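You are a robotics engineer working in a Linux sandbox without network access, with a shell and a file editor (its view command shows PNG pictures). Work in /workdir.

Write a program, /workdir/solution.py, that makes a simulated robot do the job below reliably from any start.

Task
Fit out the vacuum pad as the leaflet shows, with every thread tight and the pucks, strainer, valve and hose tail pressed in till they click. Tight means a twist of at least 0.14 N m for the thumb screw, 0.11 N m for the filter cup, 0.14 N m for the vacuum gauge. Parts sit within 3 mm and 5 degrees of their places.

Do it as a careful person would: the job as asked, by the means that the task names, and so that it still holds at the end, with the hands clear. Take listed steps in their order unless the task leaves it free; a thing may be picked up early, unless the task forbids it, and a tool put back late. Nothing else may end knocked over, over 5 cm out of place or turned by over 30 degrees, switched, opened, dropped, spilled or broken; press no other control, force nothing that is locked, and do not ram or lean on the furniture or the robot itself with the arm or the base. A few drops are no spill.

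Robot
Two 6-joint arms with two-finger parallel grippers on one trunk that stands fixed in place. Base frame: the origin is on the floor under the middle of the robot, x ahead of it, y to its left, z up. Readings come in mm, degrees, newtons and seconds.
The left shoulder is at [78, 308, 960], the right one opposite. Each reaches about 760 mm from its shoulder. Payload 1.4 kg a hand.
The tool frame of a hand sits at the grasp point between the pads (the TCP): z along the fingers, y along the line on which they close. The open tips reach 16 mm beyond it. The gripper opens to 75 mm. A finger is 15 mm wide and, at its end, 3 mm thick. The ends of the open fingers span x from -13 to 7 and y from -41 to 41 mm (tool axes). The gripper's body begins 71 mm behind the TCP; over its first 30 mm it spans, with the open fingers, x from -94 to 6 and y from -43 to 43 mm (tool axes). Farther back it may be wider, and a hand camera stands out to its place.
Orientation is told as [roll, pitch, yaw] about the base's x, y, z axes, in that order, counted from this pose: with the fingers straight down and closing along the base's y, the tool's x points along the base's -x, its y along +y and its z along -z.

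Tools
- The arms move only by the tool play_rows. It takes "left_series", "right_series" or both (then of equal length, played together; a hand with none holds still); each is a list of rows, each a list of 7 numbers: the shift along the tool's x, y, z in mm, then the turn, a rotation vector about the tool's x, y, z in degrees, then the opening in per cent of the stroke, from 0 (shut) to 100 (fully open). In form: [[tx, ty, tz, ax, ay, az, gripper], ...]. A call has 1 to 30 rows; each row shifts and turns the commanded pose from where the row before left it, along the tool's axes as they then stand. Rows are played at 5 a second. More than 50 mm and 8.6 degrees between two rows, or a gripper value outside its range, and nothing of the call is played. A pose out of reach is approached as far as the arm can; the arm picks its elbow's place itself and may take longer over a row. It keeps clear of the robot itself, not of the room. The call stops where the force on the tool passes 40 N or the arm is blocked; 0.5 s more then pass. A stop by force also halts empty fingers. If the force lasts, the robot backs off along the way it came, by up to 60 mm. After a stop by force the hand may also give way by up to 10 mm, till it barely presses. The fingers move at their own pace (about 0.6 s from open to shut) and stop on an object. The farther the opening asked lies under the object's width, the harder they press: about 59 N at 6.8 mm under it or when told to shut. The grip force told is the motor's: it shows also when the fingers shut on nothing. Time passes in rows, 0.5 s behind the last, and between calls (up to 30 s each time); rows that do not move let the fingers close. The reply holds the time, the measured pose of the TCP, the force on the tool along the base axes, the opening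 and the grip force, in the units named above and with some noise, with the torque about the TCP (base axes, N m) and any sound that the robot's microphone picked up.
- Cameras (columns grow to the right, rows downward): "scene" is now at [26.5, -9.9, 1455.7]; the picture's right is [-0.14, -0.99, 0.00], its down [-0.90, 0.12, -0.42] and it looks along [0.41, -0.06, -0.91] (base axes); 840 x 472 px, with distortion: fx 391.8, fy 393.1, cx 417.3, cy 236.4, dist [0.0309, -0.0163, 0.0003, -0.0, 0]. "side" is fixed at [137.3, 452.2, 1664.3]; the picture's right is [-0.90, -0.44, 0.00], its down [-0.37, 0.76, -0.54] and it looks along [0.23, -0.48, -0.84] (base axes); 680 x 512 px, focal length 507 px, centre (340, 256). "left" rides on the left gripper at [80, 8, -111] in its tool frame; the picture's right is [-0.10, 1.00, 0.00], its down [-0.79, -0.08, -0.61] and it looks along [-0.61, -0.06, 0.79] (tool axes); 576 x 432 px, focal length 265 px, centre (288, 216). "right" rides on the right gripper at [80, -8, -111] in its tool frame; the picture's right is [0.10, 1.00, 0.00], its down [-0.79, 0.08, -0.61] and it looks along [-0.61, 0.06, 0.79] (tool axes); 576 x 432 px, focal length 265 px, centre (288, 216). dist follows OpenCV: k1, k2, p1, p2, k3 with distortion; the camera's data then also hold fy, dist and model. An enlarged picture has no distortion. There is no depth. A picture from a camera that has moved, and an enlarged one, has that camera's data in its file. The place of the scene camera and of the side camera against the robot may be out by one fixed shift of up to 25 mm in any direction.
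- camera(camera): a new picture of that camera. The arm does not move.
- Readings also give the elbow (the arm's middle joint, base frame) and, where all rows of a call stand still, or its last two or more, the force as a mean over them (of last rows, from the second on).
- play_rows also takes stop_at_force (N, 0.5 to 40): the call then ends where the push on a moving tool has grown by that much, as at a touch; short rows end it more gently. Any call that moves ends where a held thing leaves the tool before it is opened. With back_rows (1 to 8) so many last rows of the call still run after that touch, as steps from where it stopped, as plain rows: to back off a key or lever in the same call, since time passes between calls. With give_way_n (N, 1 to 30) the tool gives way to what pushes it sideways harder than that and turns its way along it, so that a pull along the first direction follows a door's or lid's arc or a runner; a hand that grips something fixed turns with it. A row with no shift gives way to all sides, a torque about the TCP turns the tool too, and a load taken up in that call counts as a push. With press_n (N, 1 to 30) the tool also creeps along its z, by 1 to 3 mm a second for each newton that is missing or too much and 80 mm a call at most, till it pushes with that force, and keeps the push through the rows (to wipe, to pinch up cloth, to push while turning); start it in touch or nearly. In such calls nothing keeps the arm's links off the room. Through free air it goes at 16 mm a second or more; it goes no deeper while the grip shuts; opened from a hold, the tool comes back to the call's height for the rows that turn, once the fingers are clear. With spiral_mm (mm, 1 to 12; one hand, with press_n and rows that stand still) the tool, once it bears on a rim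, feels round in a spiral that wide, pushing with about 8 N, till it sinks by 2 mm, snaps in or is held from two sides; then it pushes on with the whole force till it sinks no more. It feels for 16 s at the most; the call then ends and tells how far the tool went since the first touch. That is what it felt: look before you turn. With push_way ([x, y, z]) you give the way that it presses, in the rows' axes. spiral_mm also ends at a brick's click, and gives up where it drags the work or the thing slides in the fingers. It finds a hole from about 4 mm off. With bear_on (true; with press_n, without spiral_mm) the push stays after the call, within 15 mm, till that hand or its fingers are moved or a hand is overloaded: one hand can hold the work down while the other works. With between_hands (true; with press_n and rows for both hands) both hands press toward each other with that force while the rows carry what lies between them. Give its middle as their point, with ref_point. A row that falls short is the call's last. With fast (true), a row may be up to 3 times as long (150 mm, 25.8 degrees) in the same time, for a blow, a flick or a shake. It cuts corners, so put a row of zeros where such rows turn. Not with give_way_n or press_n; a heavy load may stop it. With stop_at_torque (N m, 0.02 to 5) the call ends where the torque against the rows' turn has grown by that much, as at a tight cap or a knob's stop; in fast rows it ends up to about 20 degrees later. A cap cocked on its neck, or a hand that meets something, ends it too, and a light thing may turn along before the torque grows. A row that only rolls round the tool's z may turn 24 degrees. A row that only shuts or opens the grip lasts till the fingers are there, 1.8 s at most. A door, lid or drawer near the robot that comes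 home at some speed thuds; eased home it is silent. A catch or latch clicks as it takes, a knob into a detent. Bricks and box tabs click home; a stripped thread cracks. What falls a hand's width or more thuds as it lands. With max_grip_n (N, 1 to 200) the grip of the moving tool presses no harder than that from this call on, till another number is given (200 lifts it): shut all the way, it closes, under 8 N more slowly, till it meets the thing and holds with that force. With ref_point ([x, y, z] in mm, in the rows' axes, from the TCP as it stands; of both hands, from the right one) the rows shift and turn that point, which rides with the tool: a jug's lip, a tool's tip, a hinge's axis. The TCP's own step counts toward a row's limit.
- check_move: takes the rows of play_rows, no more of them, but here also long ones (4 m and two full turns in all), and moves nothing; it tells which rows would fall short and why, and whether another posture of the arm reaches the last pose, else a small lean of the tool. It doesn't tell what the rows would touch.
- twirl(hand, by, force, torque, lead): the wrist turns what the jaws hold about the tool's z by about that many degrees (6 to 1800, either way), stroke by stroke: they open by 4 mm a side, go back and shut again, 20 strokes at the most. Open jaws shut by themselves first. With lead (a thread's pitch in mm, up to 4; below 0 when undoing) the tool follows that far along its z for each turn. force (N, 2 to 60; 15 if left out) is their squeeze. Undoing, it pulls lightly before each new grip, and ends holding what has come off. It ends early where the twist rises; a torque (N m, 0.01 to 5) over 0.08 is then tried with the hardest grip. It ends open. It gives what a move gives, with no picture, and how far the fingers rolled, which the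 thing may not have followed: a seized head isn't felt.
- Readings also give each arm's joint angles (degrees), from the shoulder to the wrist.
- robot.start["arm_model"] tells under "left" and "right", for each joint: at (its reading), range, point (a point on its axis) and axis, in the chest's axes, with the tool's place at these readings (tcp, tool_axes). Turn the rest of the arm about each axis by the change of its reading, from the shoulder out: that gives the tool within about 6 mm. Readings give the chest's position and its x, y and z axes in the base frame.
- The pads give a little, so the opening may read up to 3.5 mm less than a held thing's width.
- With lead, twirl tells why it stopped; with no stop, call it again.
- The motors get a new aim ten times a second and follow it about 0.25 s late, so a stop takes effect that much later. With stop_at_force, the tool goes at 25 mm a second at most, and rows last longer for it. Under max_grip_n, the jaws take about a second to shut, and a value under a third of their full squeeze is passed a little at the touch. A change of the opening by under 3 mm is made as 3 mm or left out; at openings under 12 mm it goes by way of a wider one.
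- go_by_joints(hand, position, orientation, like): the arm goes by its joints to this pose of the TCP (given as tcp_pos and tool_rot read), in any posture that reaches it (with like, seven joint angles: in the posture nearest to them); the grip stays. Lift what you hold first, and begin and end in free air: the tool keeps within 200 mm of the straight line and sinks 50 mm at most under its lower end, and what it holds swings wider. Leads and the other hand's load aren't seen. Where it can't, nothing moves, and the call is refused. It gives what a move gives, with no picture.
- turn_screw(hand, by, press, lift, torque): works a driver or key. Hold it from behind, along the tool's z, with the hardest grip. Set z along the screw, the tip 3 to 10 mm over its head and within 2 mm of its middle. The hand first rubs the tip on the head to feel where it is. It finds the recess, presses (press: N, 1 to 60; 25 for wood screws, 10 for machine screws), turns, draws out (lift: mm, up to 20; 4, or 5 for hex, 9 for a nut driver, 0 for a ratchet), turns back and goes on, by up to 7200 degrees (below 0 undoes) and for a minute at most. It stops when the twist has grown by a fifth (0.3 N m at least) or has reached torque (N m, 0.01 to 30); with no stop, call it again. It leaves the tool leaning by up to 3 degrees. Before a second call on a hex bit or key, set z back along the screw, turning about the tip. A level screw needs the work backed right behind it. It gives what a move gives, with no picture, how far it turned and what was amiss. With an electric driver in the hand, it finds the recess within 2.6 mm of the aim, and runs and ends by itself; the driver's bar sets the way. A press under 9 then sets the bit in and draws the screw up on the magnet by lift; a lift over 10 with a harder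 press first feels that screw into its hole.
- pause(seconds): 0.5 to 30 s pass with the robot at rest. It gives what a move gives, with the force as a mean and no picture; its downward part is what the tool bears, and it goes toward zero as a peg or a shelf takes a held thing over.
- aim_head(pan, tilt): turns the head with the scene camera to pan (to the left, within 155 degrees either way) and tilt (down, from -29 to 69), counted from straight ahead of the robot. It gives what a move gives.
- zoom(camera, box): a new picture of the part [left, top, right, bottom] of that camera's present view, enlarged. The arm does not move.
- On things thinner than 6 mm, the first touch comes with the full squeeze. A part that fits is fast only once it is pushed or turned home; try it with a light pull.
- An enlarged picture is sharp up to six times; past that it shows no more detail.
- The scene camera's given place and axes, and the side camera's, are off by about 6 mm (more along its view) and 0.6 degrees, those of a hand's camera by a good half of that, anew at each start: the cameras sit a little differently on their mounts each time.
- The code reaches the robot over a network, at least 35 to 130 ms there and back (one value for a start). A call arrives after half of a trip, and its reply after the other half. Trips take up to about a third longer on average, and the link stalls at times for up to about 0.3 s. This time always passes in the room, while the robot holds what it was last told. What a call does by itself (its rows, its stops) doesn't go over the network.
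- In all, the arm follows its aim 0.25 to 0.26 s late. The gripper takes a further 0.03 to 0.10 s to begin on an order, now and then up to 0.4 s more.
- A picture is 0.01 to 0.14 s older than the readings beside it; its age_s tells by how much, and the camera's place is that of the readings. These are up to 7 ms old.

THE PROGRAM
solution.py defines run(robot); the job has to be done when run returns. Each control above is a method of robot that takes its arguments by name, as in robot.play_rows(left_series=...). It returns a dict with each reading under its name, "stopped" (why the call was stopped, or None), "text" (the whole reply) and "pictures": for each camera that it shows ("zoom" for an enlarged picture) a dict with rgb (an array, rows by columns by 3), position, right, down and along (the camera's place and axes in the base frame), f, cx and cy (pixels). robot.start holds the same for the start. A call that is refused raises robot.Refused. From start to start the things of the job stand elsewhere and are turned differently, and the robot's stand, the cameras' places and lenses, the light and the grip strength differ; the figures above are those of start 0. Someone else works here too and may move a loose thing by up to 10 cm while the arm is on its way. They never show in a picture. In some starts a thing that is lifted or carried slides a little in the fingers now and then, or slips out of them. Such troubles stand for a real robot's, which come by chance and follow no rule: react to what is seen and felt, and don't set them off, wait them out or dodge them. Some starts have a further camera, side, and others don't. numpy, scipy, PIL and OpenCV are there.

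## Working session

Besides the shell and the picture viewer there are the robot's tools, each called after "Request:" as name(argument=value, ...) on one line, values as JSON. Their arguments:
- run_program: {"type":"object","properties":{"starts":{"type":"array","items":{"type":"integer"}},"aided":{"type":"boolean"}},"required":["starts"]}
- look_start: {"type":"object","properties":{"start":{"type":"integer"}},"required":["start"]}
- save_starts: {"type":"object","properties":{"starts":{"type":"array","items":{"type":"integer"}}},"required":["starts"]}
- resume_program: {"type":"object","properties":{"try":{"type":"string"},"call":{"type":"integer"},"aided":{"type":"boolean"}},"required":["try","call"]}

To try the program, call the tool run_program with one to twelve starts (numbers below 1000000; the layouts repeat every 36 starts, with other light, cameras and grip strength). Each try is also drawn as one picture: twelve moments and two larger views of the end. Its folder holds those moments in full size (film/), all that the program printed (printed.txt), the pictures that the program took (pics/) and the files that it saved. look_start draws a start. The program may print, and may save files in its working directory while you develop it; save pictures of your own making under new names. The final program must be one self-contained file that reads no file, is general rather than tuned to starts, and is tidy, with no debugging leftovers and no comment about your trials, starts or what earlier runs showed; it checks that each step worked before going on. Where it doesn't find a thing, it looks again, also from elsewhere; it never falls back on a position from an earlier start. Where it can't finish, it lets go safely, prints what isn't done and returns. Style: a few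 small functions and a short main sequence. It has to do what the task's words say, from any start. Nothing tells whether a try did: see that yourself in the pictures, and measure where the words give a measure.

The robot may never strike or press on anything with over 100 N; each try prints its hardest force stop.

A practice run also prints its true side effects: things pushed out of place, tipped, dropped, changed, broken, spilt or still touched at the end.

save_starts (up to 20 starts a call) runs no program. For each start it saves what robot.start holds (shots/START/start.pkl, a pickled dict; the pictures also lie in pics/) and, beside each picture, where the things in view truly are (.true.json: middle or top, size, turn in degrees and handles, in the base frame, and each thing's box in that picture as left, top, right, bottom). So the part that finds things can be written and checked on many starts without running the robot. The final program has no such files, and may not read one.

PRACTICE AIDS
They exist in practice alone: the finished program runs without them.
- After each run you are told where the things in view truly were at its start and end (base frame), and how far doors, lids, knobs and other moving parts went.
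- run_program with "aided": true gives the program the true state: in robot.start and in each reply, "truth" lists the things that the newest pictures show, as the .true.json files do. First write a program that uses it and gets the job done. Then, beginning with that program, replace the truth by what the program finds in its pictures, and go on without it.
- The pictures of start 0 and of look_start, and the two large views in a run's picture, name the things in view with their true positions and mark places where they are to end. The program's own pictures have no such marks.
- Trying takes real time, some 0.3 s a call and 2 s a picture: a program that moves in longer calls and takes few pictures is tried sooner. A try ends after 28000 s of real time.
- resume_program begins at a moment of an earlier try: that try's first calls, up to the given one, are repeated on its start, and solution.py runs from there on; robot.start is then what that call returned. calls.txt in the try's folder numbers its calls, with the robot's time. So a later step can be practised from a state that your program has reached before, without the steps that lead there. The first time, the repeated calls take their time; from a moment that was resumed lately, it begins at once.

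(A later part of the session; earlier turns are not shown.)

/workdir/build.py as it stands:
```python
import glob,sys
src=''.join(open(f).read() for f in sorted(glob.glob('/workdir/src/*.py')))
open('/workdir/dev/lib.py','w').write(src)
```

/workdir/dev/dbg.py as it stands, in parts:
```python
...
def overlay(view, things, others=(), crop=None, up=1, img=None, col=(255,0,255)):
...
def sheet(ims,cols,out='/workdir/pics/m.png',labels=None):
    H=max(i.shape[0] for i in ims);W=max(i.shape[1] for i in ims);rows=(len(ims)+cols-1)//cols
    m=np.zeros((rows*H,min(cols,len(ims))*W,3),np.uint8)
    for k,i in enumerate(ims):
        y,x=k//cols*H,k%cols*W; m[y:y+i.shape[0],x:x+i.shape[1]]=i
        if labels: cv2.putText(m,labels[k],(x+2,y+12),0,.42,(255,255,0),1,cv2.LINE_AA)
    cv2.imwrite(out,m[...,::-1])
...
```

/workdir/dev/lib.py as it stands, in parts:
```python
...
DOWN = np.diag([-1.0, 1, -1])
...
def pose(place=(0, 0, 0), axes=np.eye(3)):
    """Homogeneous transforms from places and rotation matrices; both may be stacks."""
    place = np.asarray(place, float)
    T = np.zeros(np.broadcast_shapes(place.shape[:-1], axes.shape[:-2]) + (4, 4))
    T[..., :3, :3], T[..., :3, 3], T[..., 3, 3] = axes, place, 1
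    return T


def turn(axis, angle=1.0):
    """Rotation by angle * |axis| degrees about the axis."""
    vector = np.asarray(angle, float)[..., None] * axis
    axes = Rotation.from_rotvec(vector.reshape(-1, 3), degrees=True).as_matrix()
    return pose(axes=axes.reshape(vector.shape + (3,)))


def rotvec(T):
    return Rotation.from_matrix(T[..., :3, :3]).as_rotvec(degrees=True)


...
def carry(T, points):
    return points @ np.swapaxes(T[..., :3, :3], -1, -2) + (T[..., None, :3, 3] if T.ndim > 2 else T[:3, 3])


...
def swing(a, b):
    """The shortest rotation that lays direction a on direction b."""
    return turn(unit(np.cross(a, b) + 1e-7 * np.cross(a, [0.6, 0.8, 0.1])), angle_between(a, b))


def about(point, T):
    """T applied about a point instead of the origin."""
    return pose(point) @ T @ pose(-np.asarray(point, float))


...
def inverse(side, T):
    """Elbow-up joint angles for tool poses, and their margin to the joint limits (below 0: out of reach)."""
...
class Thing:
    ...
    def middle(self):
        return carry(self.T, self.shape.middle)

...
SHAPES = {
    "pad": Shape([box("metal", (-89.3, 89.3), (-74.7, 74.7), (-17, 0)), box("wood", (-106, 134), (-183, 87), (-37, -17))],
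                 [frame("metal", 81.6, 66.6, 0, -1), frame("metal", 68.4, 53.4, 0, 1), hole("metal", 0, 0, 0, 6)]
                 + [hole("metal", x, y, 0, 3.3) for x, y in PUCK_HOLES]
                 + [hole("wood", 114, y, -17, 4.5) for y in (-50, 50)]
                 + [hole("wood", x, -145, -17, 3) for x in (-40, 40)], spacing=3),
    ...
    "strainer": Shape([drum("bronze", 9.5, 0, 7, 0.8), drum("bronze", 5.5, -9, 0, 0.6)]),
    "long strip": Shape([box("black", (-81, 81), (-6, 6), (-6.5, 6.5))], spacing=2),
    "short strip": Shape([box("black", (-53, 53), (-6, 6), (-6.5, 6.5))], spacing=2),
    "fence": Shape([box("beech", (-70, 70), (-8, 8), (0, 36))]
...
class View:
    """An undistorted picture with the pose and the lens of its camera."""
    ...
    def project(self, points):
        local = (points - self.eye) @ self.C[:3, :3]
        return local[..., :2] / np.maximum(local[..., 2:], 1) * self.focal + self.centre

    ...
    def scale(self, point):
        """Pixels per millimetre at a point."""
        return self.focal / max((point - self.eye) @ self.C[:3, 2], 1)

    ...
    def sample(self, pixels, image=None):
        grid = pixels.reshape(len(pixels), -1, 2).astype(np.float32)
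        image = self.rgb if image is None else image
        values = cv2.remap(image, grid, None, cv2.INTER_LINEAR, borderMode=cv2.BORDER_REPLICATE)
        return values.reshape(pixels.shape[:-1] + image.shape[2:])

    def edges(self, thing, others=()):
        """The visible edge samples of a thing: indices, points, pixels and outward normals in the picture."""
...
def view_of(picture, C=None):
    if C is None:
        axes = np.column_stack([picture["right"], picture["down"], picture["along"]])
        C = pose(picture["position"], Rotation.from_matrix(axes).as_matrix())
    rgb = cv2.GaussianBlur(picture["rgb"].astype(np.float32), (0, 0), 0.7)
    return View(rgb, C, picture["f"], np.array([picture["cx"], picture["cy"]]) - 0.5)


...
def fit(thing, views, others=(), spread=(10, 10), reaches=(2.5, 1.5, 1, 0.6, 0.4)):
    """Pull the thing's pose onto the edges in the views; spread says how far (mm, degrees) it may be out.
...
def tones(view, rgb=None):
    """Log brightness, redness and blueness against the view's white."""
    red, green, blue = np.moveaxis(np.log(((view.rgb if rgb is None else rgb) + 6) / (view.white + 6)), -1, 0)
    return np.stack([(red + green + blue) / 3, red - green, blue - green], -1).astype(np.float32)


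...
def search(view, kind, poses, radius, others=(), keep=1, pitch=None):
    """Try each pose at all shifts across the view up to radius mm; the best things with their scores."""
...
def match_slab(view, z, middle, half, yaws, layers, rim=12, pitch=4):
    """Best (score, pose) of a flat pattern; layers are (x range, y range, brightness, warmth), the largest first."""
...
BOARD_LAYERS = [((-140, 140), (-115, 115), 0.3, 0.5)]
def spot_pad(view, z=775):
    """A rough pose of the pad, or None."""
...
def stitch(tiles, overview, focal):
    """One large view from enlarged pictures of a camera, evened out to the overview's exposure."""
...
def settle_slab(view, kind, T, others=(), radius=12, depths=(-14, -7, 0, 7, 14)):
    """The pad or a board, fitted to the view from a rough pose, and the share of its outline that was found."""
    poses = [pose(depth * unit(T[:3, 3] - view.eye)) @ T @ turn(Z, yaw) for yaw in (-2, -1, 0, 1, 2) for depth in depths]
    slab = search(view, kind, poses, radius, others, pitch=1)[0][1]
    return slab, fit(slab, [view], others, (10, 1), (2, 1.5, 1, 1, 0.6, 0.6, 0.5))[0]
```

Request:
run_program(starts=[12,13,14,15,16,17,18,19], aided=true)

```text
start 12: the program crashed; ended at 0 s after 1 calls; force stops 0; side effects: none; picture: runs/010_start12/film.png
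truly, at the start (base frame, mm): vacuum pad middle [430.0, -40.0, 758.0], turned -90.0 degrees; long seal strip middle [460.0, 330.0, 764.0], turned -90.0 degrees; long seal strip middle [460.0, 286.0, 764.0], turned -90.0 degrees; short seal strip middle [302.0, 142.0, 764.0], turned 66.0 degrees; short seal strip middle [460.0, 198.0, 764.0], turned -90.0 degrees; wooden fence middle [460.0, 150.0, 770.0], turned 0.0 degrees; manifold block middle [530.0, -406.0, 778.0], turned -140.0 degrees; filter cartridge middle [418.0, -240.0, 770.0], turned -90.0 degrees; thumb screw middle [320.0, -350.0, 767.0], turned -90.0 degrees; thumb screw middle [337.0, -447.0, 748.0], turned -36.0 degrees; bronze strainer middle [320.0, -295.0, 758.0], turned -90.0 degrees; support puck middle [286.0, 405.0, 748.0], turned -176.0 degrees; support puck middle [320.0, 265.0, 757.0], turned -90.0 degrees; support puck middle [320.0, 215.0, 757.0], turned -90.0 degrees; support puck middle [424.0, 366.0, 748.0], turned -61.0 degrees; filter cup middle [472.0, -240.0, 778.0], turned -90.0 degrees
truly, at the end (base frame, mm): vacuum pad middle [430.0, -40.0, 758.0], turned -90.0 degrees; long seal strip middle [460.0, 330.0, 764.0], turned -90.0 degrees; long seal strip middle [460.0, 286.0, 764.0], turned -90.0 degrees; short seal strip middle [302.0, 142.0, 764.0], turned 66.0 degrees; short seal strip middle [460.0, 198.0, 764.0], turned -90.0 degrees; wooden fence middle [460.0, 150.0, 770.0], turned 0.0 degrees; manifold block middle [530.0, -406.0, 778.0], turned -140.0 degrees; filter cartridge middle [418.0, -240.0, 770.0], turned -90.0 degrees; thumb screw middle [320.0, -350.0, 767.0], turned -90.0 degrees; thumb screw middle [337.0, -447.0, 748.0], turned -36.0 degrees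; bronze strainer middle [320.0, -295.0, 758.0], turned -90.0 degrees; support puck middle [286.0, 405.0, 748.0], turned -176.0 degrees; support puck middle [320.0, 265.0, 757.0], turned -90.0 degrees; support puck middle [320.0, 215.0, 757.0], turned -90.0 degrees; support puck middle [424.0, 366.0, 748.0], turned -61.0 degrees; filter cup middle [472.0, -240.0, 778.0], turned -90.0 degrees
refused go_by_joints it found no way there; nothing moved
Traceback (most recent call last):
  File "solution.py", line 6, in run
    for h in SIDES: R.go_by_joints(hand=h,position=[150,-500*SIDES[h],1040],orientation=[0,0,0])
                    ~~~~~~~~~~~~~~^^^^^^^^^^^^^^^^^^^^^^^^^^^^^^^^^^^^^^^^^^^^^^^^^^^^^^^^^^^^^^
  File "/workdir/dev/dbg.py", line 27, in f
    try: r=getattr(s.r,n)(**k)
           ~~~~~~~~~~~~~~^^^^^
Refused: it found no way there; nothing moved

start 13: the program crashed; ended at 0 s after 1 calls; force stops 0; side effects: none; picture: runs/010_start13/film.png
truly, at the start (base frame, mm): vacuum pad middle [406.0, -88.0, 758.0], turned -85.0 degrees; long seal strip middle [507.0, 323.0, 746.0], turned 162.0 degrees; long seal strip middle [410.0, 236.0, 764.0], turned -90.0 degrees; short seal strip middle [294.0, 192.0, 764.0], turned 163.0 degrees; short seal strip middle [410.0, 148.0, 764.0], turned -90.0 degrees; wooden fence middle [410.0, 100.0, 770.0], turned 0.0 degrees; manifold block middle [420.0, -492.0, 778.0], turned -22.0 degrees; filter cartridge middle [385.0, -337.0, 770.0], turned 129.0 degrees; thumb screw middle [270.0, -400.0, 767.0], turned -90.0 degrees; thumb screw middle [291.0, -545.0, 748.0], turned -114.0 degrees; bronze strainer middle [270.0, -345.0, 758.0], turned -90.0 degrees; support puck middle [319.0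, 357.0, 748.0], turned 2.0 degrees; support puck middle [365.0, 349.0, 748.0], turned 126.0 degrees; support puck middle [227.0, 248.0, 748.0], turned 62.0 degrees; support puck middle [270.0, 115.0, 757.0], turned -90.0 degrees; filter cup middle [368.0, -268.0, 778.0], turned -5.0 degrees
truly, at the end (base frame, mm): vacuum pad middle [406.0, -88.0, 758.0], turned -85.0 degrees; long seal strip middle [507.0, 323.0, 746.0], turned 162.0 degrees; long seal strip middle [410.0, 236.0, 764.0], turned -90.0 degrees; short seal strip middle [294.0, 192.0, 764.0], turned 163.0 degrees; short seal strip middle [410.0, 148.0, 764.0], turned -90.0 degrees; wooden fence middle [410.0, 100.0, 770.0], turned 0.0 degrees; manifold block middle [420.0, -492.0, 778.0], turned -22.0 degrees; filter cartridge middle [385.0, -337.0, 770.0], turned 129.0 degrees; thumb screw middle [270.0, -400.0, 767.0], turned -90.0 degrees; thumb screw middle [291.0, -545.0, 748.0], turned -114.0 degrees; bronze strainer middle [270.0, -345.0, 758.0], turned -90.0 degrees; support puck middle [319.0, 357.0, 748.0], turned 2.0 degrees; support puck middle [365.0, 349.0, 748.0], turned 126.0 degrees; support puck middle [227.0, 248.0, 748.0], turned 62.0 degrees; support puck middle [270.0, 115.0, 757.0], turned -90.0 degrees; filter cup middle [368.0, -268.0, 778.0], turned -5.0 degrees
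refused go_by_joints it found no way there; nothing moved
Traceback (most recent call last):
  File "solution.py", line 6, in run
    for h in SIDES: R.go_by_joints(hand=h,position=[150,-500*SIDES[h],1040],orientation=[0,0,0])
                    ~~~~~~~~~~~~~~^^^^^^^^^^^^^^^^^^^^^^^^^^^^^^^^^^^^^^^^^^^^^^^^^^^^^^^^^^^^^^
  File "/workdir/dev/dbg.py", line 27, in f
    try: r=getattr(s.r,n)(**k)
           ~~~~~~~~~~~~~~^^^^^
Refused: it found no way there; nothing moved

start 14: the program crashed; ended at 0 s after 1 calls; force stops 0; side effects: none; picture: runs/010_start14/film.png
truly, at the start (base frame, mm): vacuum pad middle [480.0, -40.0, 758.0], turned -90.0 degrees; long seal strip middle [510.0, 330.0, 764.0], turned -90.0 degrees; long seal strip middle [514.0, 388.0, 746.0], turned 87.0 degrees; short seal strip middle [510.0, 242.0, 764.0], turned -90.0 degrees; short seal strip middle [510.0, 198.0, 764.0], turned -90.0 degrees; wooden fence middle [510.0, 150.0, 770.0], turned 0.0 degrees; manifold block middle [476.0, -428.0, 778.0], turned -176.0 degrees; filter cartridge middle [407.0, -262.0, 770.0], turned -152.0 degrees; thumb screw middle [370.0, -350.0, 767.0], turned -90.0 degrees; thumb screw middle [350.0, -445.0, 748.0], turned -36.0 degrees; bronze strainer middle [370.0, -295.0, 758.0], turned -90.0 degrees; support puck middle [396.0, 403.0, 748.0], turned 21.0 degrees; support puck middle [336.0, 368.0, 748.0], turned -2.0 degrees; support puck middle [329.0, 215.0, 748.0], turned -134.0 degrees; support puck middle [370.0, 165.0, 757.0], turned -90.0 degrees; filter cup middle [522.0, -240.0, 778.0], turned -90.0 degrees
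truly, at the end (base frame, mm): vacuum pad middle [480.0, -40.0, 758.0], turned -90.0 degrees; long seal strip middle [510.0, 330.0, 764.0], turned -90.0 degrees; long seal strip middle [514.0, 388.0, 746.0], turned 87.0 degrees; short seal strip middle [510.0, 242.0, 764.0], turned -90.0 degrees; short seal strip middle [510.0, 198.0, 764.0], turned -90.0 degrees; wooden fence middle [510.0, 150.0, 770.0], turned 0.0 degrees; manifold block middle [476.0, -428.0, 778.0], turned -176.0 degrees; filter cartridge middle [407.0, -262.0, 770.0], turned -152.0 degrees; thumb screw middle [370.0, -350.0, 767.0], turned -90.0 degrees; thumb screw middle [350.0, -445.0, 748.0], turned -36.0 degrees; bronze strainer middle [370.0, -295.0, 758.0], turned -90.0 degrees; support puck middle [396.0, 403.0, 748.0], turned 21.0 degrees; support puck middle [336.0, 368.0, 748.0], turned -2.0 degrees; support puck middle [329.0, 215.0, 748.0], turned -134.0 degrees; support puck middle [370.0, 165.0, 757.0], turned -90.0 degrees; filter cup middle [522.0, -240.0, 778.0], turned -90.0 degrees
refused go_by_joints it found no way there; nothing moved
Traceback (most recent call last):
  File "solution.py", line 6, in run
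    for h in SIDES: R.go_by_joints(hand=h,position=[150,-500*SIDES[h],1040],orientation=[0,0,0])
                    ~~~~~~~~~~~~~~^^^^^^^^^^^^^^^^^^^^^^^^^^^^^^^^^^^^^^^^^^^^^^^^^^^^^^^^^^^^^^
  File "/workdir/dev/dbg.py", line 27, in f
    try: r=getattr(s.r,n)(**k)
           ~~~~~~~~~~~~~~^^^^^
Refused: it found no way there; nothing moved

start 15: the program crashed; ended at 0 s after 1 calls; force stops 0; side effects: none; picture: runs/010_start15/film.png
truly, at the start (base frame, mm): vacuum pad middle [480.0, -40.0, 758.0], turned -90.0 degrees; long seal strip middle [510.0, 330.0, 764.0], turned -90.0 degrees; long seal strip middle [510.0, 286.0, 764.0], turned -90.0 degrees; short seal strip middle [510.0, 242.0, 764.0], turned -90.0 degrees; short seal strip middle [503.0, 205.0, 764.0], turned 81.0 degrees; wooden fence middle [510.0, 150.0, 770.0], turned 0.0 degrees; manifold block middle [583.0, -429.0, 778.0], turned -85.0 degrees; filter cartridge middle [402.0, -191.0, 749.0], turned -175.0 degrees; thumb screw middle [370.0, -350.0, 767.0], turned -90.0 degrees; thumb screw middle [361.0, -470.0, 748.0], turned -8.0 degrees; bronze strainer middle [370.0, -295.0, 758.0], turned -90.0 degrees; support puck middle [454.0, 408.0, 748.0], turned -113.0 degrees; support puck middle [404.0, 397.0, 748.0], turned -53.0 degrees; support puck middle [308.0, 229.0, 748.0], turned 43.0 degrees; support puck middle [370.0, 165.0, 757.0], turned -90.0 degrees; filter cup middle [522.0, -240.0, 778.0], turned -90.0 degrees
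truly, at the end (base frame, mm): vacuum pad middle [480.0, -40.0, 758.0], turned -90.0 degrees; long seal strip middle [510.0, 330.0, 764.0], turned -90.0 degrees; long seal strip middle [510.0, 286.0, 764.0], turned -90.0 degrees; short seal strip middle [510.0, 242.0, 764.0], turned -90.0 degrees; short seal strip middle [503.0, 205.0, 764.0], turned 81.0 degrees; wooden fence middle [510.0, 150.0, 770.0], turned 0.0 degrees; manifold block middle [583.0, -429.0, 778.0], turned -85.0 degrees; filter cartridge middle [402.0, -191.0, 749.0], turned -175.0 degrees; thumb screw middle [370.0, -350.0, 767.0], turned -90.0 degrees; thumb screw middle [361.0, -470.0, 748.0], turned -8.0 degrees; bronze strainer middle [370.0, -295.0, 758.0], turned -90.0 degrees; support puck middle [454.0, 408.0, 748.0], turned -113.0 degrees; support puck middle [404.0, 397.0, 748.0], turned -53.0 degrees; support puck middle [308.0, 229.0, 748.0], turned 43.0 degrees; support puck middle [370.0, 165.0, 757.0], turned -90.0 degrees; filter cup middle [522.0, -240.0, 778.0], turned -90.0 degrees
refused go_by_joints it found no way there; nothing moved
Traceback (most recent call last):
  File "solution.py", line 6, in run
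    for h in SIDES: R.go_by_joints(hand=h,position=[150,-500*SIDES[h],1040],orientation=[0,0,0])
                    ~~~~~~~~~~~~~~^^^^^^^^^^^^^^^^^^^^^^^^^^^^^^^^^^^^^^^^^^^^^^^^^^^^^^^^^^^^^^
  File "/workdir/dev/dbg.py", line 27, in f
    try: r=getattr(s.r,n)(**k)
           ~~~~~~~~~~~~~~^^^^^
Refused: it found no way there; nothing moved

start 16: the program crashed; ended at 0 s after 1 calls; force stops 0; side effects: none; picture: runs/010_start16/film.png
truly, at the start (base frame, mm): vacuum pad middle [517.0, 14.0, 758.0], turned -91.0 degrees; long seal strip middle [560.0, 380.0, 764.0], turned -90.0 degrees; long seal strip middle [560.0, 336.0, 764.0], turned -90.0 degrees; short seal strip middle [560.0, 292.0, 764.0], turned -90.0 degrees; short seal strip middle [560.0, 248.0, 764.0], turned -90.0 degrees; wooden fence middle [560.0, 200.0, 770.0], turned 0.0 degrees; manifold block middle [542.0, -361.0, 778.0], turned -84.0 degrees; filter cartridge middle [505.0, -162.0, 770.0], turned -96.0 degrees; thumb screw middle [420.0, -300.0, 767.0], turned -90.0 degrees; thumb screw middle [420.0, -355.0, 767.0], turned -90.0 degrees; bronze strainer middle [445.0, -141.0, 748.0], turned 171.0 degrees; support puck middle [441.0, 464.0, 748.0], turned 79.0 degrees; support puck middle [440.0, 419.0, 748.0], turned 7.0 degrees; support puck middle [639.0, 417.0, 747.0], turned 157.0 degrees; support puck middle [420.0, 215.0, 757.0], turned -90.0 degrees; filter cup middle [572.0, -242.0, 778.0], turned -140.0 degrees
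truly, at the end (base frame, mm): vacuum pad middle [517.0, 14.0, 758.0], turned -91.0 degrees; long seal strip middle [560.0, 380.0, 764.0], turned -90.0 degrees; long seal strip middle [560.0, 336.0, 764.0], turned -90.0 degrees; short seal strip middle [560.0, 292.0, 764.0], turned -90.0 degrees; short seal strip middle [560.0, 248.0, 764.0], turned -90.0 degrees; wooden fence middle [560.0, 200.0, 770.0], turned 0.0 degrees; manifold block middle [542.0, -361.0, 778.0], turned -84.0 degrees; filter cartridge middle [505.0, -162.0, 770.0], turned -96.0 degrees; thumb screw middle [420.0, -300.0, 767.0], turned -90.0 degrees; thumb screw middle [420.0, -355.0, 767.0], turned -90.0 degrees; bronze strainer middle [445.0, -141.0, 748.0], turned 171.0 degrees; support puck middle [441.0, 464.0, 748.0], turned 79.0 degrees; support puck middle [440.0, 419.0, 748.0], turned 7.0 degrees; support puck middle [639.0, 417.0, 747.0], turned 157.0 degrees; support puck middle [420.0, 215.0, 757.0], turned -90.0 degrees; filter cup middle [572.0, -242.0, 778.0], turned -140.0 degrees
refused go_by_joints it found no way there; nothing moved
Traceback (most recent call last):
  File "solution.py", line 6, in run
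    for h in SIDES: R.go_by_joints(hand=h,position=[150,-500*SIDES[h],1040],orientation=[0,0,0])
                    ~~~~~~~~~~~~~~^^^^^^^^^^^^^^^^^^^^^^^^^^^^^^^^^^^^^^^^^^^^^^^^^^^^^^^^^^^^^^
  File "/workdir/dev/dbg.py", line 27, in f
    try: r=getattr(s.r,n)(**k)
           ~~~~~~~~~~~~~~^^^^^
Refused: it found no way there; nothing moved

start 17: the program crashed; ended at 0 s after 1 calls; force stops 0; side effects: none; picture: runs/010_start17/film.png
truly, at the start (base frame, mm): vacuum pad middle [430.0, -40.0, 758.0], turned -90.0 degrees; long seal strip middle [460.0, 330.0, 764.0], turned -90.0 degrees; long seal strip middle [460.0, 286.0, 764.0], turned -90.0 degrees; short seal strip middle [460.0, 242.0, 764.0], turned -90.0 degrees; short seal strip middle [460.0, 198.0, 764.0], turned -90.0 degrees; wooden fence middle [460.0, 150.0, 770.0], turned 0.0 degrees; manifold block middle [461.0, -412.0, 778.0], turned -21.0 degrees; filter cartridge middle [464.0, -270.0, 770.0], turned 43.0 degrees; thumb screw middle [320.0, -350.0, 767.0], turned -90.0 degrees; thumb screw middle [339.0, -488.0, 748.0], turned -165.0 degrees; bronze strainer middle [399.0, -188.0, 748.0], turned 176.0 degrees; support puck middle [342.0, 387.0, 748.0], turned -93.0 degrees; support puck middle [320.0, 265.0, 757.0], turned -90.0 degrees; support puck middle [497.0, 366.0, 748.0], turned 71.0 degrees; support puck middle [320.0, 165.0, 757.0], turned -90.0 degrees; filter cup middle [462.0, -219.0, 778.0], turned -106.0 degrees
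truly, at the end (base frame, mm): vacuum pad middle [430.0, -40.0, 758.0], turned -90.0 degrees; long seal strip middle [460.0, 330.0, 764.0], turned -90.0 degrees; long seal strip middle [460.0, 286.0, 764.0], turned -90.0 degrees; short seal strip middle [460.0, 242.0, 764.0], turned -90.0 degrees; short seal strip middle [460.0, 198.0, 764.0], turned -90.0 degrees; wooden fence middle [460.0, 150.0, 770.0], turned 0.0 degrees; manifold block middle [461.0, -412.0, 778.0], turned -21.0 degrees; filter cartridge middle [464.0, -270.0, 770.0], turned 43.0 degrees; thumb screw middle [320.0, -350.0, 767.0], turned -90.0 degrees; thumb screw middle [339.0, -488.0, 748.0], turned -165.0 degrees; bronze strainer middle [399.0, -188.0, 748.0], turned 176.0 degrees; support puck middle [342.0, 387.0, 748.0], turned -93.0 degrees; support puck middle [320.0, 265.0, 757.0], turned -90.0 degrees; support puck middle [497.0, 366.0, 748.0], turned 71.0 degrees; support puck middle [320.0, 165.0, 757.0], turned -90.0 degrees; filter cup middle [462.0, -219.0, 778.0], turned -106.0 degrees
refused go_by_joints it found no way there; nothing moved
Traceback (most recent call last):
  File "solution.py", line 6, in run
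    for h in SIDES: R.go_by_joints(hand=h,position=[150,-500*SIDES[h],1040],orientation=[0,0,0])
                    ~~~~~~~~~~~~~~^^^^^^^^^^^^^^^^^^^^^^^^^^^^^^^^^^^^^^^^^^^^^^^^^^^^^^^^^^^^^^
  File "/workdir/dev/dbg.py", line 27, in f
    try: r=getattr(s.r,n)(**k)
           ~~~~~~~~~~~~~~^^^^^
Refused: it found no way there; nothing moved

start 18: the program crashed; ended at 0 s after 1 calls; force stops 0; side effects: none; picture: runs/010_start18/film.png
truly, at the start (base frame, mm): vacuum pad middle [457.0, -97.0, 758.0], turned -93.0 degrees; long seal strip middle [522.0, 280.0, 764.0], turned -90.0 degrees; long seal strip middle [522.0, 236.0, 764.0], turned -90.0 degrees; short seal strip middle [522.0, 192.0, 764.0], turned -90.0 degrees; short seal strip middle [522.0, 148.0, 764.0], turned -90.0 degrees; wooden fence middle [522.0, 100.0, 770.0], turned 0.0 degrees; manifold block middle [552.0, -493.0, 777.0], turned -144.0 degrees; filter cartridge middle [426.0, -346.0, 770.0], turned 71.0 degrees; thumb screw middle [370.0, -400.0, 767.0], turned -90.0 degrees; thumb screw middle [416.0, -507.0, 748.0], turned 156.0 degrees; bronze strainer middle [370.0, -345.0, 758.0], turned -90.0 degrees; support puck middle [382.0, 264.0, 757.0], turned -90.0 degrees; support puck middle [443.0, 357.0, 748.0], turned 138.0 degrees; support puck middle [327.0, 107.0, 748.0], turned -55.0 degrees; support puck middle [329.0, 289.0, 748.0], turned -82.0 degrees; filter cup middle [522.0, -290.0, 778.0], turned -90.0 degrees
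truly, at the end (base frame, mm): vacuum pad middle [457.0, -97.0, 758.0], turned -93.0 degrees; long seal strip middle [522.0, 280.0, 764.0], turned -90.0 degrees; long seal strip middle [522.0, 236.0, 764.0], turned -90.0 degrees; short seal strip middle [522.0, 192.0, 764.0], turned -90.0 degrees; short seal strip middle [522.0, 148.0, 764.0], turned -90.0 degrees; wooden fence middle [522.0, 100.0, 770.0], turned 0.0 degrees; manifold block middle [552.0, -493.0, 777.0], turned -144.0 degrees; filter cartridge middle [426.0, -346.0, 770.0], turned 71.0 degrees; thumb screw middle [370.0, -400.0, 767.0], turned -90.0 degrees; thumb screw middle [416.0, -507.0, 748.0], turned 156.0 degrees; bronze strainer middle [370.0, -345.0, 758.0], turned -90.0 degrees; support puck middle [382.0, 264.0, 757.0], turned -90.0 degrees; support puck middle [443.0, 357.0, 748.0], turned 138.0 degrees; support puck middle [327.0, 107.0, 748.0], turned -55.0 degrees; support puck middle [329.0, 289.0, 748.0], turned -82.0 degrees; filter cup middle [522.0, -290.0, 778.0], turned -90.0 degrees
refused go_by_joints it found no way there; nothing moved
Traceback (most recent call last):
  File "solution.py", line 6, in run
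    for h in SIDES: R.go_by_joints(hand=h,position=[150,-500*SIDES[h],1040],orientation=[0,0,0])
                    ~~~~~~~~~~~~~~^^^^^^^^^^^^^^^^^^^^^^^^^^^^^^^^^^^^^^^^^^^^^^^^^^^^^^^^^^^^^^
  File "/workdir/dev/dbg.py", line 27, in f
    try: r=getattr(s.r,n)(**k)
           ~~~~~~~~~~~~~~^^^^^
Refused: it found no way there; nothing moved

start 19: the program crashed; ended at 0 s after 1 calls; force stops 0; side effects: none; picture: runs/010_start19/film.png
truly, at the start (base frame, mm): vacuum pad middle [480.0, -40.0, 758.0], turned -90.0 degrees; long seal strip middle [510.0, 330.0, 764.0], turned -90.0 degrees; long seal strip middle [510.0, 286.0, 764.0], turned -90.0 degrees; short seal strip middle [510.0, 242.0, 764.0], turned -90.0 degrees; short seal strip middle [510.0, 198.0, 764.0], turned -90.0 degrees; wooden fence middle [510.0, 150.0, 770.0], turned 0.0 degrees; manifold block middle [553.0, -427.0, 778.0], turned 37.0 degrees; filter cartridge middle [480.0, -290.0, 770.0], turned -49.0 degrees; thumb screw middle [370.0, -350.0, 767.0], turned -90.0 degrees; thumb screw middle [362.0, -447.0, 748.0], turned -153.0 degrees; bronze strainer middle [370.0, -295.0, 758.0], turned -90.0 degrees; support puck middle [445.0, 419.0, 748.0], turned 131.0 degrees; support puck middle [370.0, 265.0, 757.0], turned -90.0 degrees; support puck middle [337.0, 165.0, 757.0], turned -135.0 degrees; support puck middle [360.0, 117.0, 747.0], turned -172.0 degrees; filter cup middle [423.0, -294.0, 778.0], turned -87.0 degrees
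truly, at the end (base frame, mm): vacuum pad middle [480.0, -40.0, 758.0], turned -90.0 degrees; long seal strip middle [510.0, 330.0, 764.0], turned -90.0 degrees; long seal strip middle [510.0, 286.0, 764.0], turned -90.0 degrees; short seal strip middle [510.0, 242.0, 764.0], turned -90.0 degrees; short seal strip middle [510.0, 198.0, 764.0], turned -90.0 degrees; wooden fence middle [510.0, 150.0, 770.0], turned 0.0 degrees; manifold block middle [553.0, -427.0, 778.0], turned 37.0 degrees; filter cartridge middle [480.0, -290.0, 770.0], turned -49.0 degrees; thumb screw middle [370.0, -350.0, 767.0], turned -90.0 degrees; thumb screw middle [362.0, -447.0, 748.0], turned -153.0 degrees; bronze strainer middle [370.0, -295.0, 758.0], turned -90.0 degrees; support puck middle [445.0, 419.0, 748.0], turned 131.0 degrees; support puck middle [370.0, 265.0, 757.0], turned -90.0 degrees; support puck middle [337.0, 165.0, 757.0], turned -135.0 degrees; support puck middle [360.0, 117.0, 747.0], turned -172.0 degrees; filter cup middle [423.0, -294.0, 778.0], turned -87.0 degrees
refused go_by_joints it found no way there; nothing moved
Traceback (most recent call last):
  File "solution.py", line 6, in run
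    for h in SIDES: R.go_by_joints(hand=h,position=[150,-500*SIDES[h],1040],orientation=[0,0,0])
                    ~~~~~~~~~~~~~~^^^^^^^^^^^^^^^^^^^^^^^^^^^^^^^^^^^^^^^^^^^^^^^^^^^^^^^^^^^^^^
  File "/workdir/dev/dbg.py", line 27, in f
    try: r=getattr(s.r,n)(**k)
           ~~~~~~~~~~~~~~^^^^^
Refused: it found no way there; nothing moved
```

```bash
cd /workdir
cat > dev/u2.py <<'E'
import sys,pickle,time; sys.path.insert(0,'/workdir/dev')
from lib import *
from dbg import *
np.set_printoptions(precision=2,suppress=True,linewidth=200)
for p in ([150,-500,1040],[170,-470,1020],[120,-520,1000]): print(inverse(1,pose(p,DOWN)))
cal=pickle.load(open('dev/cal.pkl','rb')); i=0
for s0 in (8,4,5):
    st,log=pickle.load(open(f'runs/005_start{s0}/log.pkl','rb'))
    W={'left':[],'right':[]}
    for (n0,k,r),(n2,k2,r2) in zip(log,log[1:]):
        if n2!='camera': continue
        h=k2['camera']; v=view_of(r2['pictures'][h]); T=cal[i]['T']; i+=1
        px=v.project(carry(T,np.array([[x,y,0.] for x in (-55,-20,20,55) for y in (-40,-12,12,40)])))
        W[h].append(np.median(v.sample(px),0))
    for h in W:
        w=np.array(W[h]); print(s0,h,np.percentile(w[:,1],[0,10,50,90,100]),np.log(w[:,[0,2]]/w[:,1:2]).mean(0),np.log(w[:,[0,2]]/w[:,1:2]).std(0)*10)
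ims=[]
for s in range(12):
    st,log=pickle.load(open(f'runs/008_start{s}/log.pkl','rb'))
    pics=[list(r['pictures'].values())[0] for n,k,r in log if n in('zoom','camera')]
    o=view_of(pics[0]); T=spot_pad(o)
    v=stitch([view_of(p) for p in pics[1:]],o,1400)
    pad,sc=settle_slab(v,"pad",T)
    v.white=np.median(v.sample(v.project(carry(pad.T,np.array([[x,y,0.] for x in (-55,-20,20,55) for y in (-40,-12,12,40)])))),0)
    pickle.dump((v,pad.T,st['truth']),open(f'dev/sv{s}.pkl','wb'))
    print(s,v.white,v.size)
E
OMP_NUM_THREADS=1 python3 dev/u2.py | cut -c1-250
```

```text
(array([-56.18,  -5.4 ,  95.97,  89.43,  90.  , -56.18]), np.float64(-1.4327137384828603))
(array([-47.83,  -8.66, 103.43,  85.23,  90.  , -47.83]), np.float64(2.771769552138835))
(array([-64.7 ,  -6.14, 105.83,  80.31,  90.  , -64.7 ]), np.float64(7.687579729445986))
8 left [171.12 194.03 213.05 226.45 234.2 ] [ 0.03 -0.02] [0.05 0.06]
8 right [152.86 164.17 177.56 193.85 208.5 ] [ 0.03 -0.04] [0.07 0.08]
4 left [181.05 201.01 221.22 237.29 246.73] [-0.02  0.05] [0.06 0.03]
4 right [151.61 164.11 181.79 196.3  213.99] [0.02 0.02] [0.09 0.03]
5 left [182.82 188.96 206.22 219.93 226.14] [ 0.04 -0.02] [0.06 0.08]
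5 right [156.81 163.25 180.76 195.12 209.99] [ 0.05 -0.06] [0.07 0.1 ]
0 [206.55 207.19 202.17] [2139  713]
1 [208.68 210.98 216.48] [2073  679]
2 [248.69 242.   238.4 ] [2164  733]
3 [229.84 224.22 225.94] [2070  681]
4 [195.09 191.23 192.86] [2237  776]
5 [222.49 217.65 212.37] [2235  776]
6 [244.89 247.29 242.34] [2087  687]
7 [221.82 216.8  208.22] [2184  744]
8 [231.39 228.94 223.76] [2240  775]
9 [239.84 236.92 238.82] [2331  828]
10 [220.53 212.82 205.53] [2037  661]
11 [222.85 224.98 237.8 ] [2145  720]
```

```bash
cd /workdir && cat > dev/u3.py <<'E'
import sys,pickle,time; sys.path.insert(0,'/workdir/dev')
from lib import *
from dbg import *
np.set_printoptions(precision=2,suppress=True,linewidth=200)
stats={}
def grab(v,th,name):
    idx,pts,px,n,w=v.edges(th)
    t=tones(v,v.sample(px-n*1.7*v.scale(th.middle())))
    for m in set(th.shape.material[idx]): stats.setdefault((name,m),[]).append(t[th.shape.material[idx]==m])
ims=[]
for s in range(12):
    v,T,truth=pickle.load(open(f'dev/sv{s}.pkl','rb'))
    L=about(v.eye,swing(T[:3,2],Z)); v=View(v.rgb,L@v.C,v.focal,v.centre,v.white); pad=Thing('pad',L@T); z0=pad.T[2,3]-37
    grab(v,pad,'pad')
    out=[];B=[]
    for side in (1,-1):
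        sc,Tb=match_slab(v,z0+18,pad.middle()+side*290*Y,260,np.arange(-12,13,2),BOARD_LAYERS,pitch=3)
        b,q=settle_slab(v,'board',pose(-18*Z)@Tb,depths=(0,)); B.append(b); grab(v,b,'board')
        out.append((round(sc,2),round(q,2).item(),round(b.T[2,3]-z0,2).item(),rotvec(b.T)))
    print(s,*out)
    tp=[t for t in truth if t['name']=='vacuum pad'][0]
    M=pose(pad.middle())@turn(Z,rotvec(B[0].T)[2])@pose(-np.array(tp['centre'])-[0,0,.5])
    names={'long seal strip':'long strip','short seal strip':'short strip','wooden fence':'fence','manifold block':'manifold','filter cartridge':'cartridge','thumb screw':'screw','bronze strainer':'strainer','support puck':'puck','filter cup':'cup'}
    ths=[]
    for t in truth:
        k=names.get(t['name'])
        if k and t['tilt']==0:
            yaw=t['yaw']+(0 if k=='fence' else 90); c=carry(M,np.array(t['centre']))
            P=[pose(c)@turn(Z,yaw+d)@pose(-SHAPES[k].middle) for d in ((-2,0,2) if SHAPES[k].radius>40 else (0,))]
            sc,th=search(v,k,P,8)[0]; fit(th,[v],spread=(2,2,.5,.3,.3,2),reaches=(1.5,1,.6)); grab(v,th,k); ths.append(th)
    if s==1: sheet([overlay(v,ths+B+[pad])[100:620,250:1850]],1)
for k,x in stats.items():
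    x=np.vstack(x); print(k,*[np.percentile(x[:,i],[10,25,50,75,90]) for i in range(3)])
E
OMP_NUM_THREADS=1 python3 dev/u3.py | cut -c1-250 | sed 's/np.float64//g; s/np.float32//g; s/np.str_//g; s/array//g'
```

```text
0 ((0.25), 0.23, 2.27, ([ 0.84, -0.26, -1.47])) ((0.27), 0.69, 0.09, ([ 0.16, -0.01, -0.26]))
1 ((0.31), 0.37, -7.62, ([ 1.21, -0.07,  0.27])) ((0.34), 0.68, -0.74, ([ 0.19, -0.06,  0.41]))
2 ((0.34), 0.36, -1.44, ([ 0.1 ,  0.17, -0.19])) ((0.32), 0.67, 0.0, ([ 0.11, -0.07, -0.16]))
3 ((0.29), 0.3, 2.63, ([ 1.03, -0.21,  0.06])) ((0.3), 0.39, 2.42, ([ 0.58, -0.16,  0.3 ]))
4 ((0.32), 0.29, -4.77, ([ 0.1 , -0.24, -0.17])) ((0.39), 0.77, 0.59, ([ 0.2 , -0.1 , -0.03]))
5 ((0.29), 0.31, 10.82, ([-0.23,  0.09, -0.93])) ((0.31), 0.33, 3.57, ([ 0.91,  0.01, -0.89]))
6 ((0.29), 0.39, 0.8, ([-0.33, -0.34, -0.18])) ((0.29), 0.48, 2.8, ([ 0.5 , -0.15,  0.93]))
7 ((0.36), 0.76, 0.29, ([-0.24, -0.03, -0.08])) ((0.29), 0.3, -0.79, ([-0.08, -0.35,  0.19]))
8 ((0.26), 0.35, -7.71, ([1.43, 0.03, 0.27])) ((0.29), 0.3, -3.92, ([-0.38, -0.15,  0.37]))
9 ((0.29), 0.25, 2.18, ([0.05, 0.25, 0.07])) ((0.41), 0.75, 0.39, ([ 0.16, -0.01,  0.02]))
10 ((0.31), 0.76, -0.8, ([-0.07,  0.1 ,  0.23])) ((0.3), 0.22, -3.53, ([-0.56,  0.13,  0.25]))
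11 ((0.3), 0.29, -11.68, ([-0.21,  0.24, -0.44])) ((0.31), 0.64, -0.51, ([ 0.02, -0.11, -0.37]))
('pad', ('metal')) [-0.04 -0.02 -0.    0.01  0.02] [-0.   -0.    0.    0.    0.01] [-0.01 -0.   -0.    0.    0.  ]
('pad', ('wood')) [-1.39 -0.84 -0.65 -0.55 -0.5 ] [0.2  0.21 0.22 0.23 0.24] [-0.38 -0.36 -0.34 -0.32 -0.3 ]
('board', ('pine')) [-1.57 -0.96 -0.45 -0.29 -0.22] [0.03 0.06 0.13 0.15 0.18] [-0.32 -0.29 -0.26 -0.14 -0.05]
('long strip', ('black')) [-1.84 -1.69 -1.41 -1.33 -1.28] [0.   0.02 0.04 0.07 0.1 ] [-0.13 -0.08 -0.03  0.    0.02]
('short strip', ('black')) [-1.89 -1.73 -1.42 -1.35 -1.3 ] [0.   0.02 0.04 0.07 0.1 ] [-0.13 -0.07 -0.03  0.    0.02]
('fence', ('beech')) [-1.12 -0.89 -0.61 -0.52 -0.48] [0.28 0.29 0.31 0.32 0.36] [-0.56 -0.52 -0.49 -0.47 -0.44]
('manifold', ('metal')) [-0.9  -0.47 -0.26 -0.2  -0.17] [-0.    0.    0.01  0.03  0.13] [-0.26 -0.05 -0.02 -0.01 -0.  ]
('manifold', ('brass')) [-1.26 -0.95 -0.66 -0.45 -0.31] [0.02 0.12 0.22 0.26 0.35] [-1.09 -0.87 -0.68 -0.28 -0.03]
('cartridge', ('cream')) [-1.06 -0.79 -0.04  0.04  0.05] [0.01 0.02 0.04 0.11 0.15] [-0.32 -0.26 -0.17 -0.14 -0.11]
('screw', ('black')) [-1.93 -1.75 -1.46 -1.27 -1.21] [0.02 0.04 0.13 0.17 0.19] [-0.35 -0.3  -0.23 -0.04 -0.01]
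('screw', ('steel')) [-0.97 -0.87 -0.77 -0.7  -0.59] [0.15 0.15 0.16 0.17 0.18] [-0.3  -0.29 -0.28 -0.27 -0.25]
('puck', ('blue')) [-1.27 -1.13 -0.8  -0.66 -0.61] [-0.8  -0.77 -0.73 -0.66 -0.6 ] [0.32 0.34 0.35 0.36 0.37]
('cup', ('clear')) [-0.76 -0.59 -0.5  -0.41 -0.36] [0.02 0.05 0.09 0.11 0.13] [-0.3  -0.28 -0.25 -0.23 -0.2 ]
('strainer', ('bronze')) [-1.58 -1.46 -0.96 -0.77 -0.72] [0.45 0.45 0.48 0.58 0.61] [-1.03 -0.93 -0.72 -0.68 -0.66]
```

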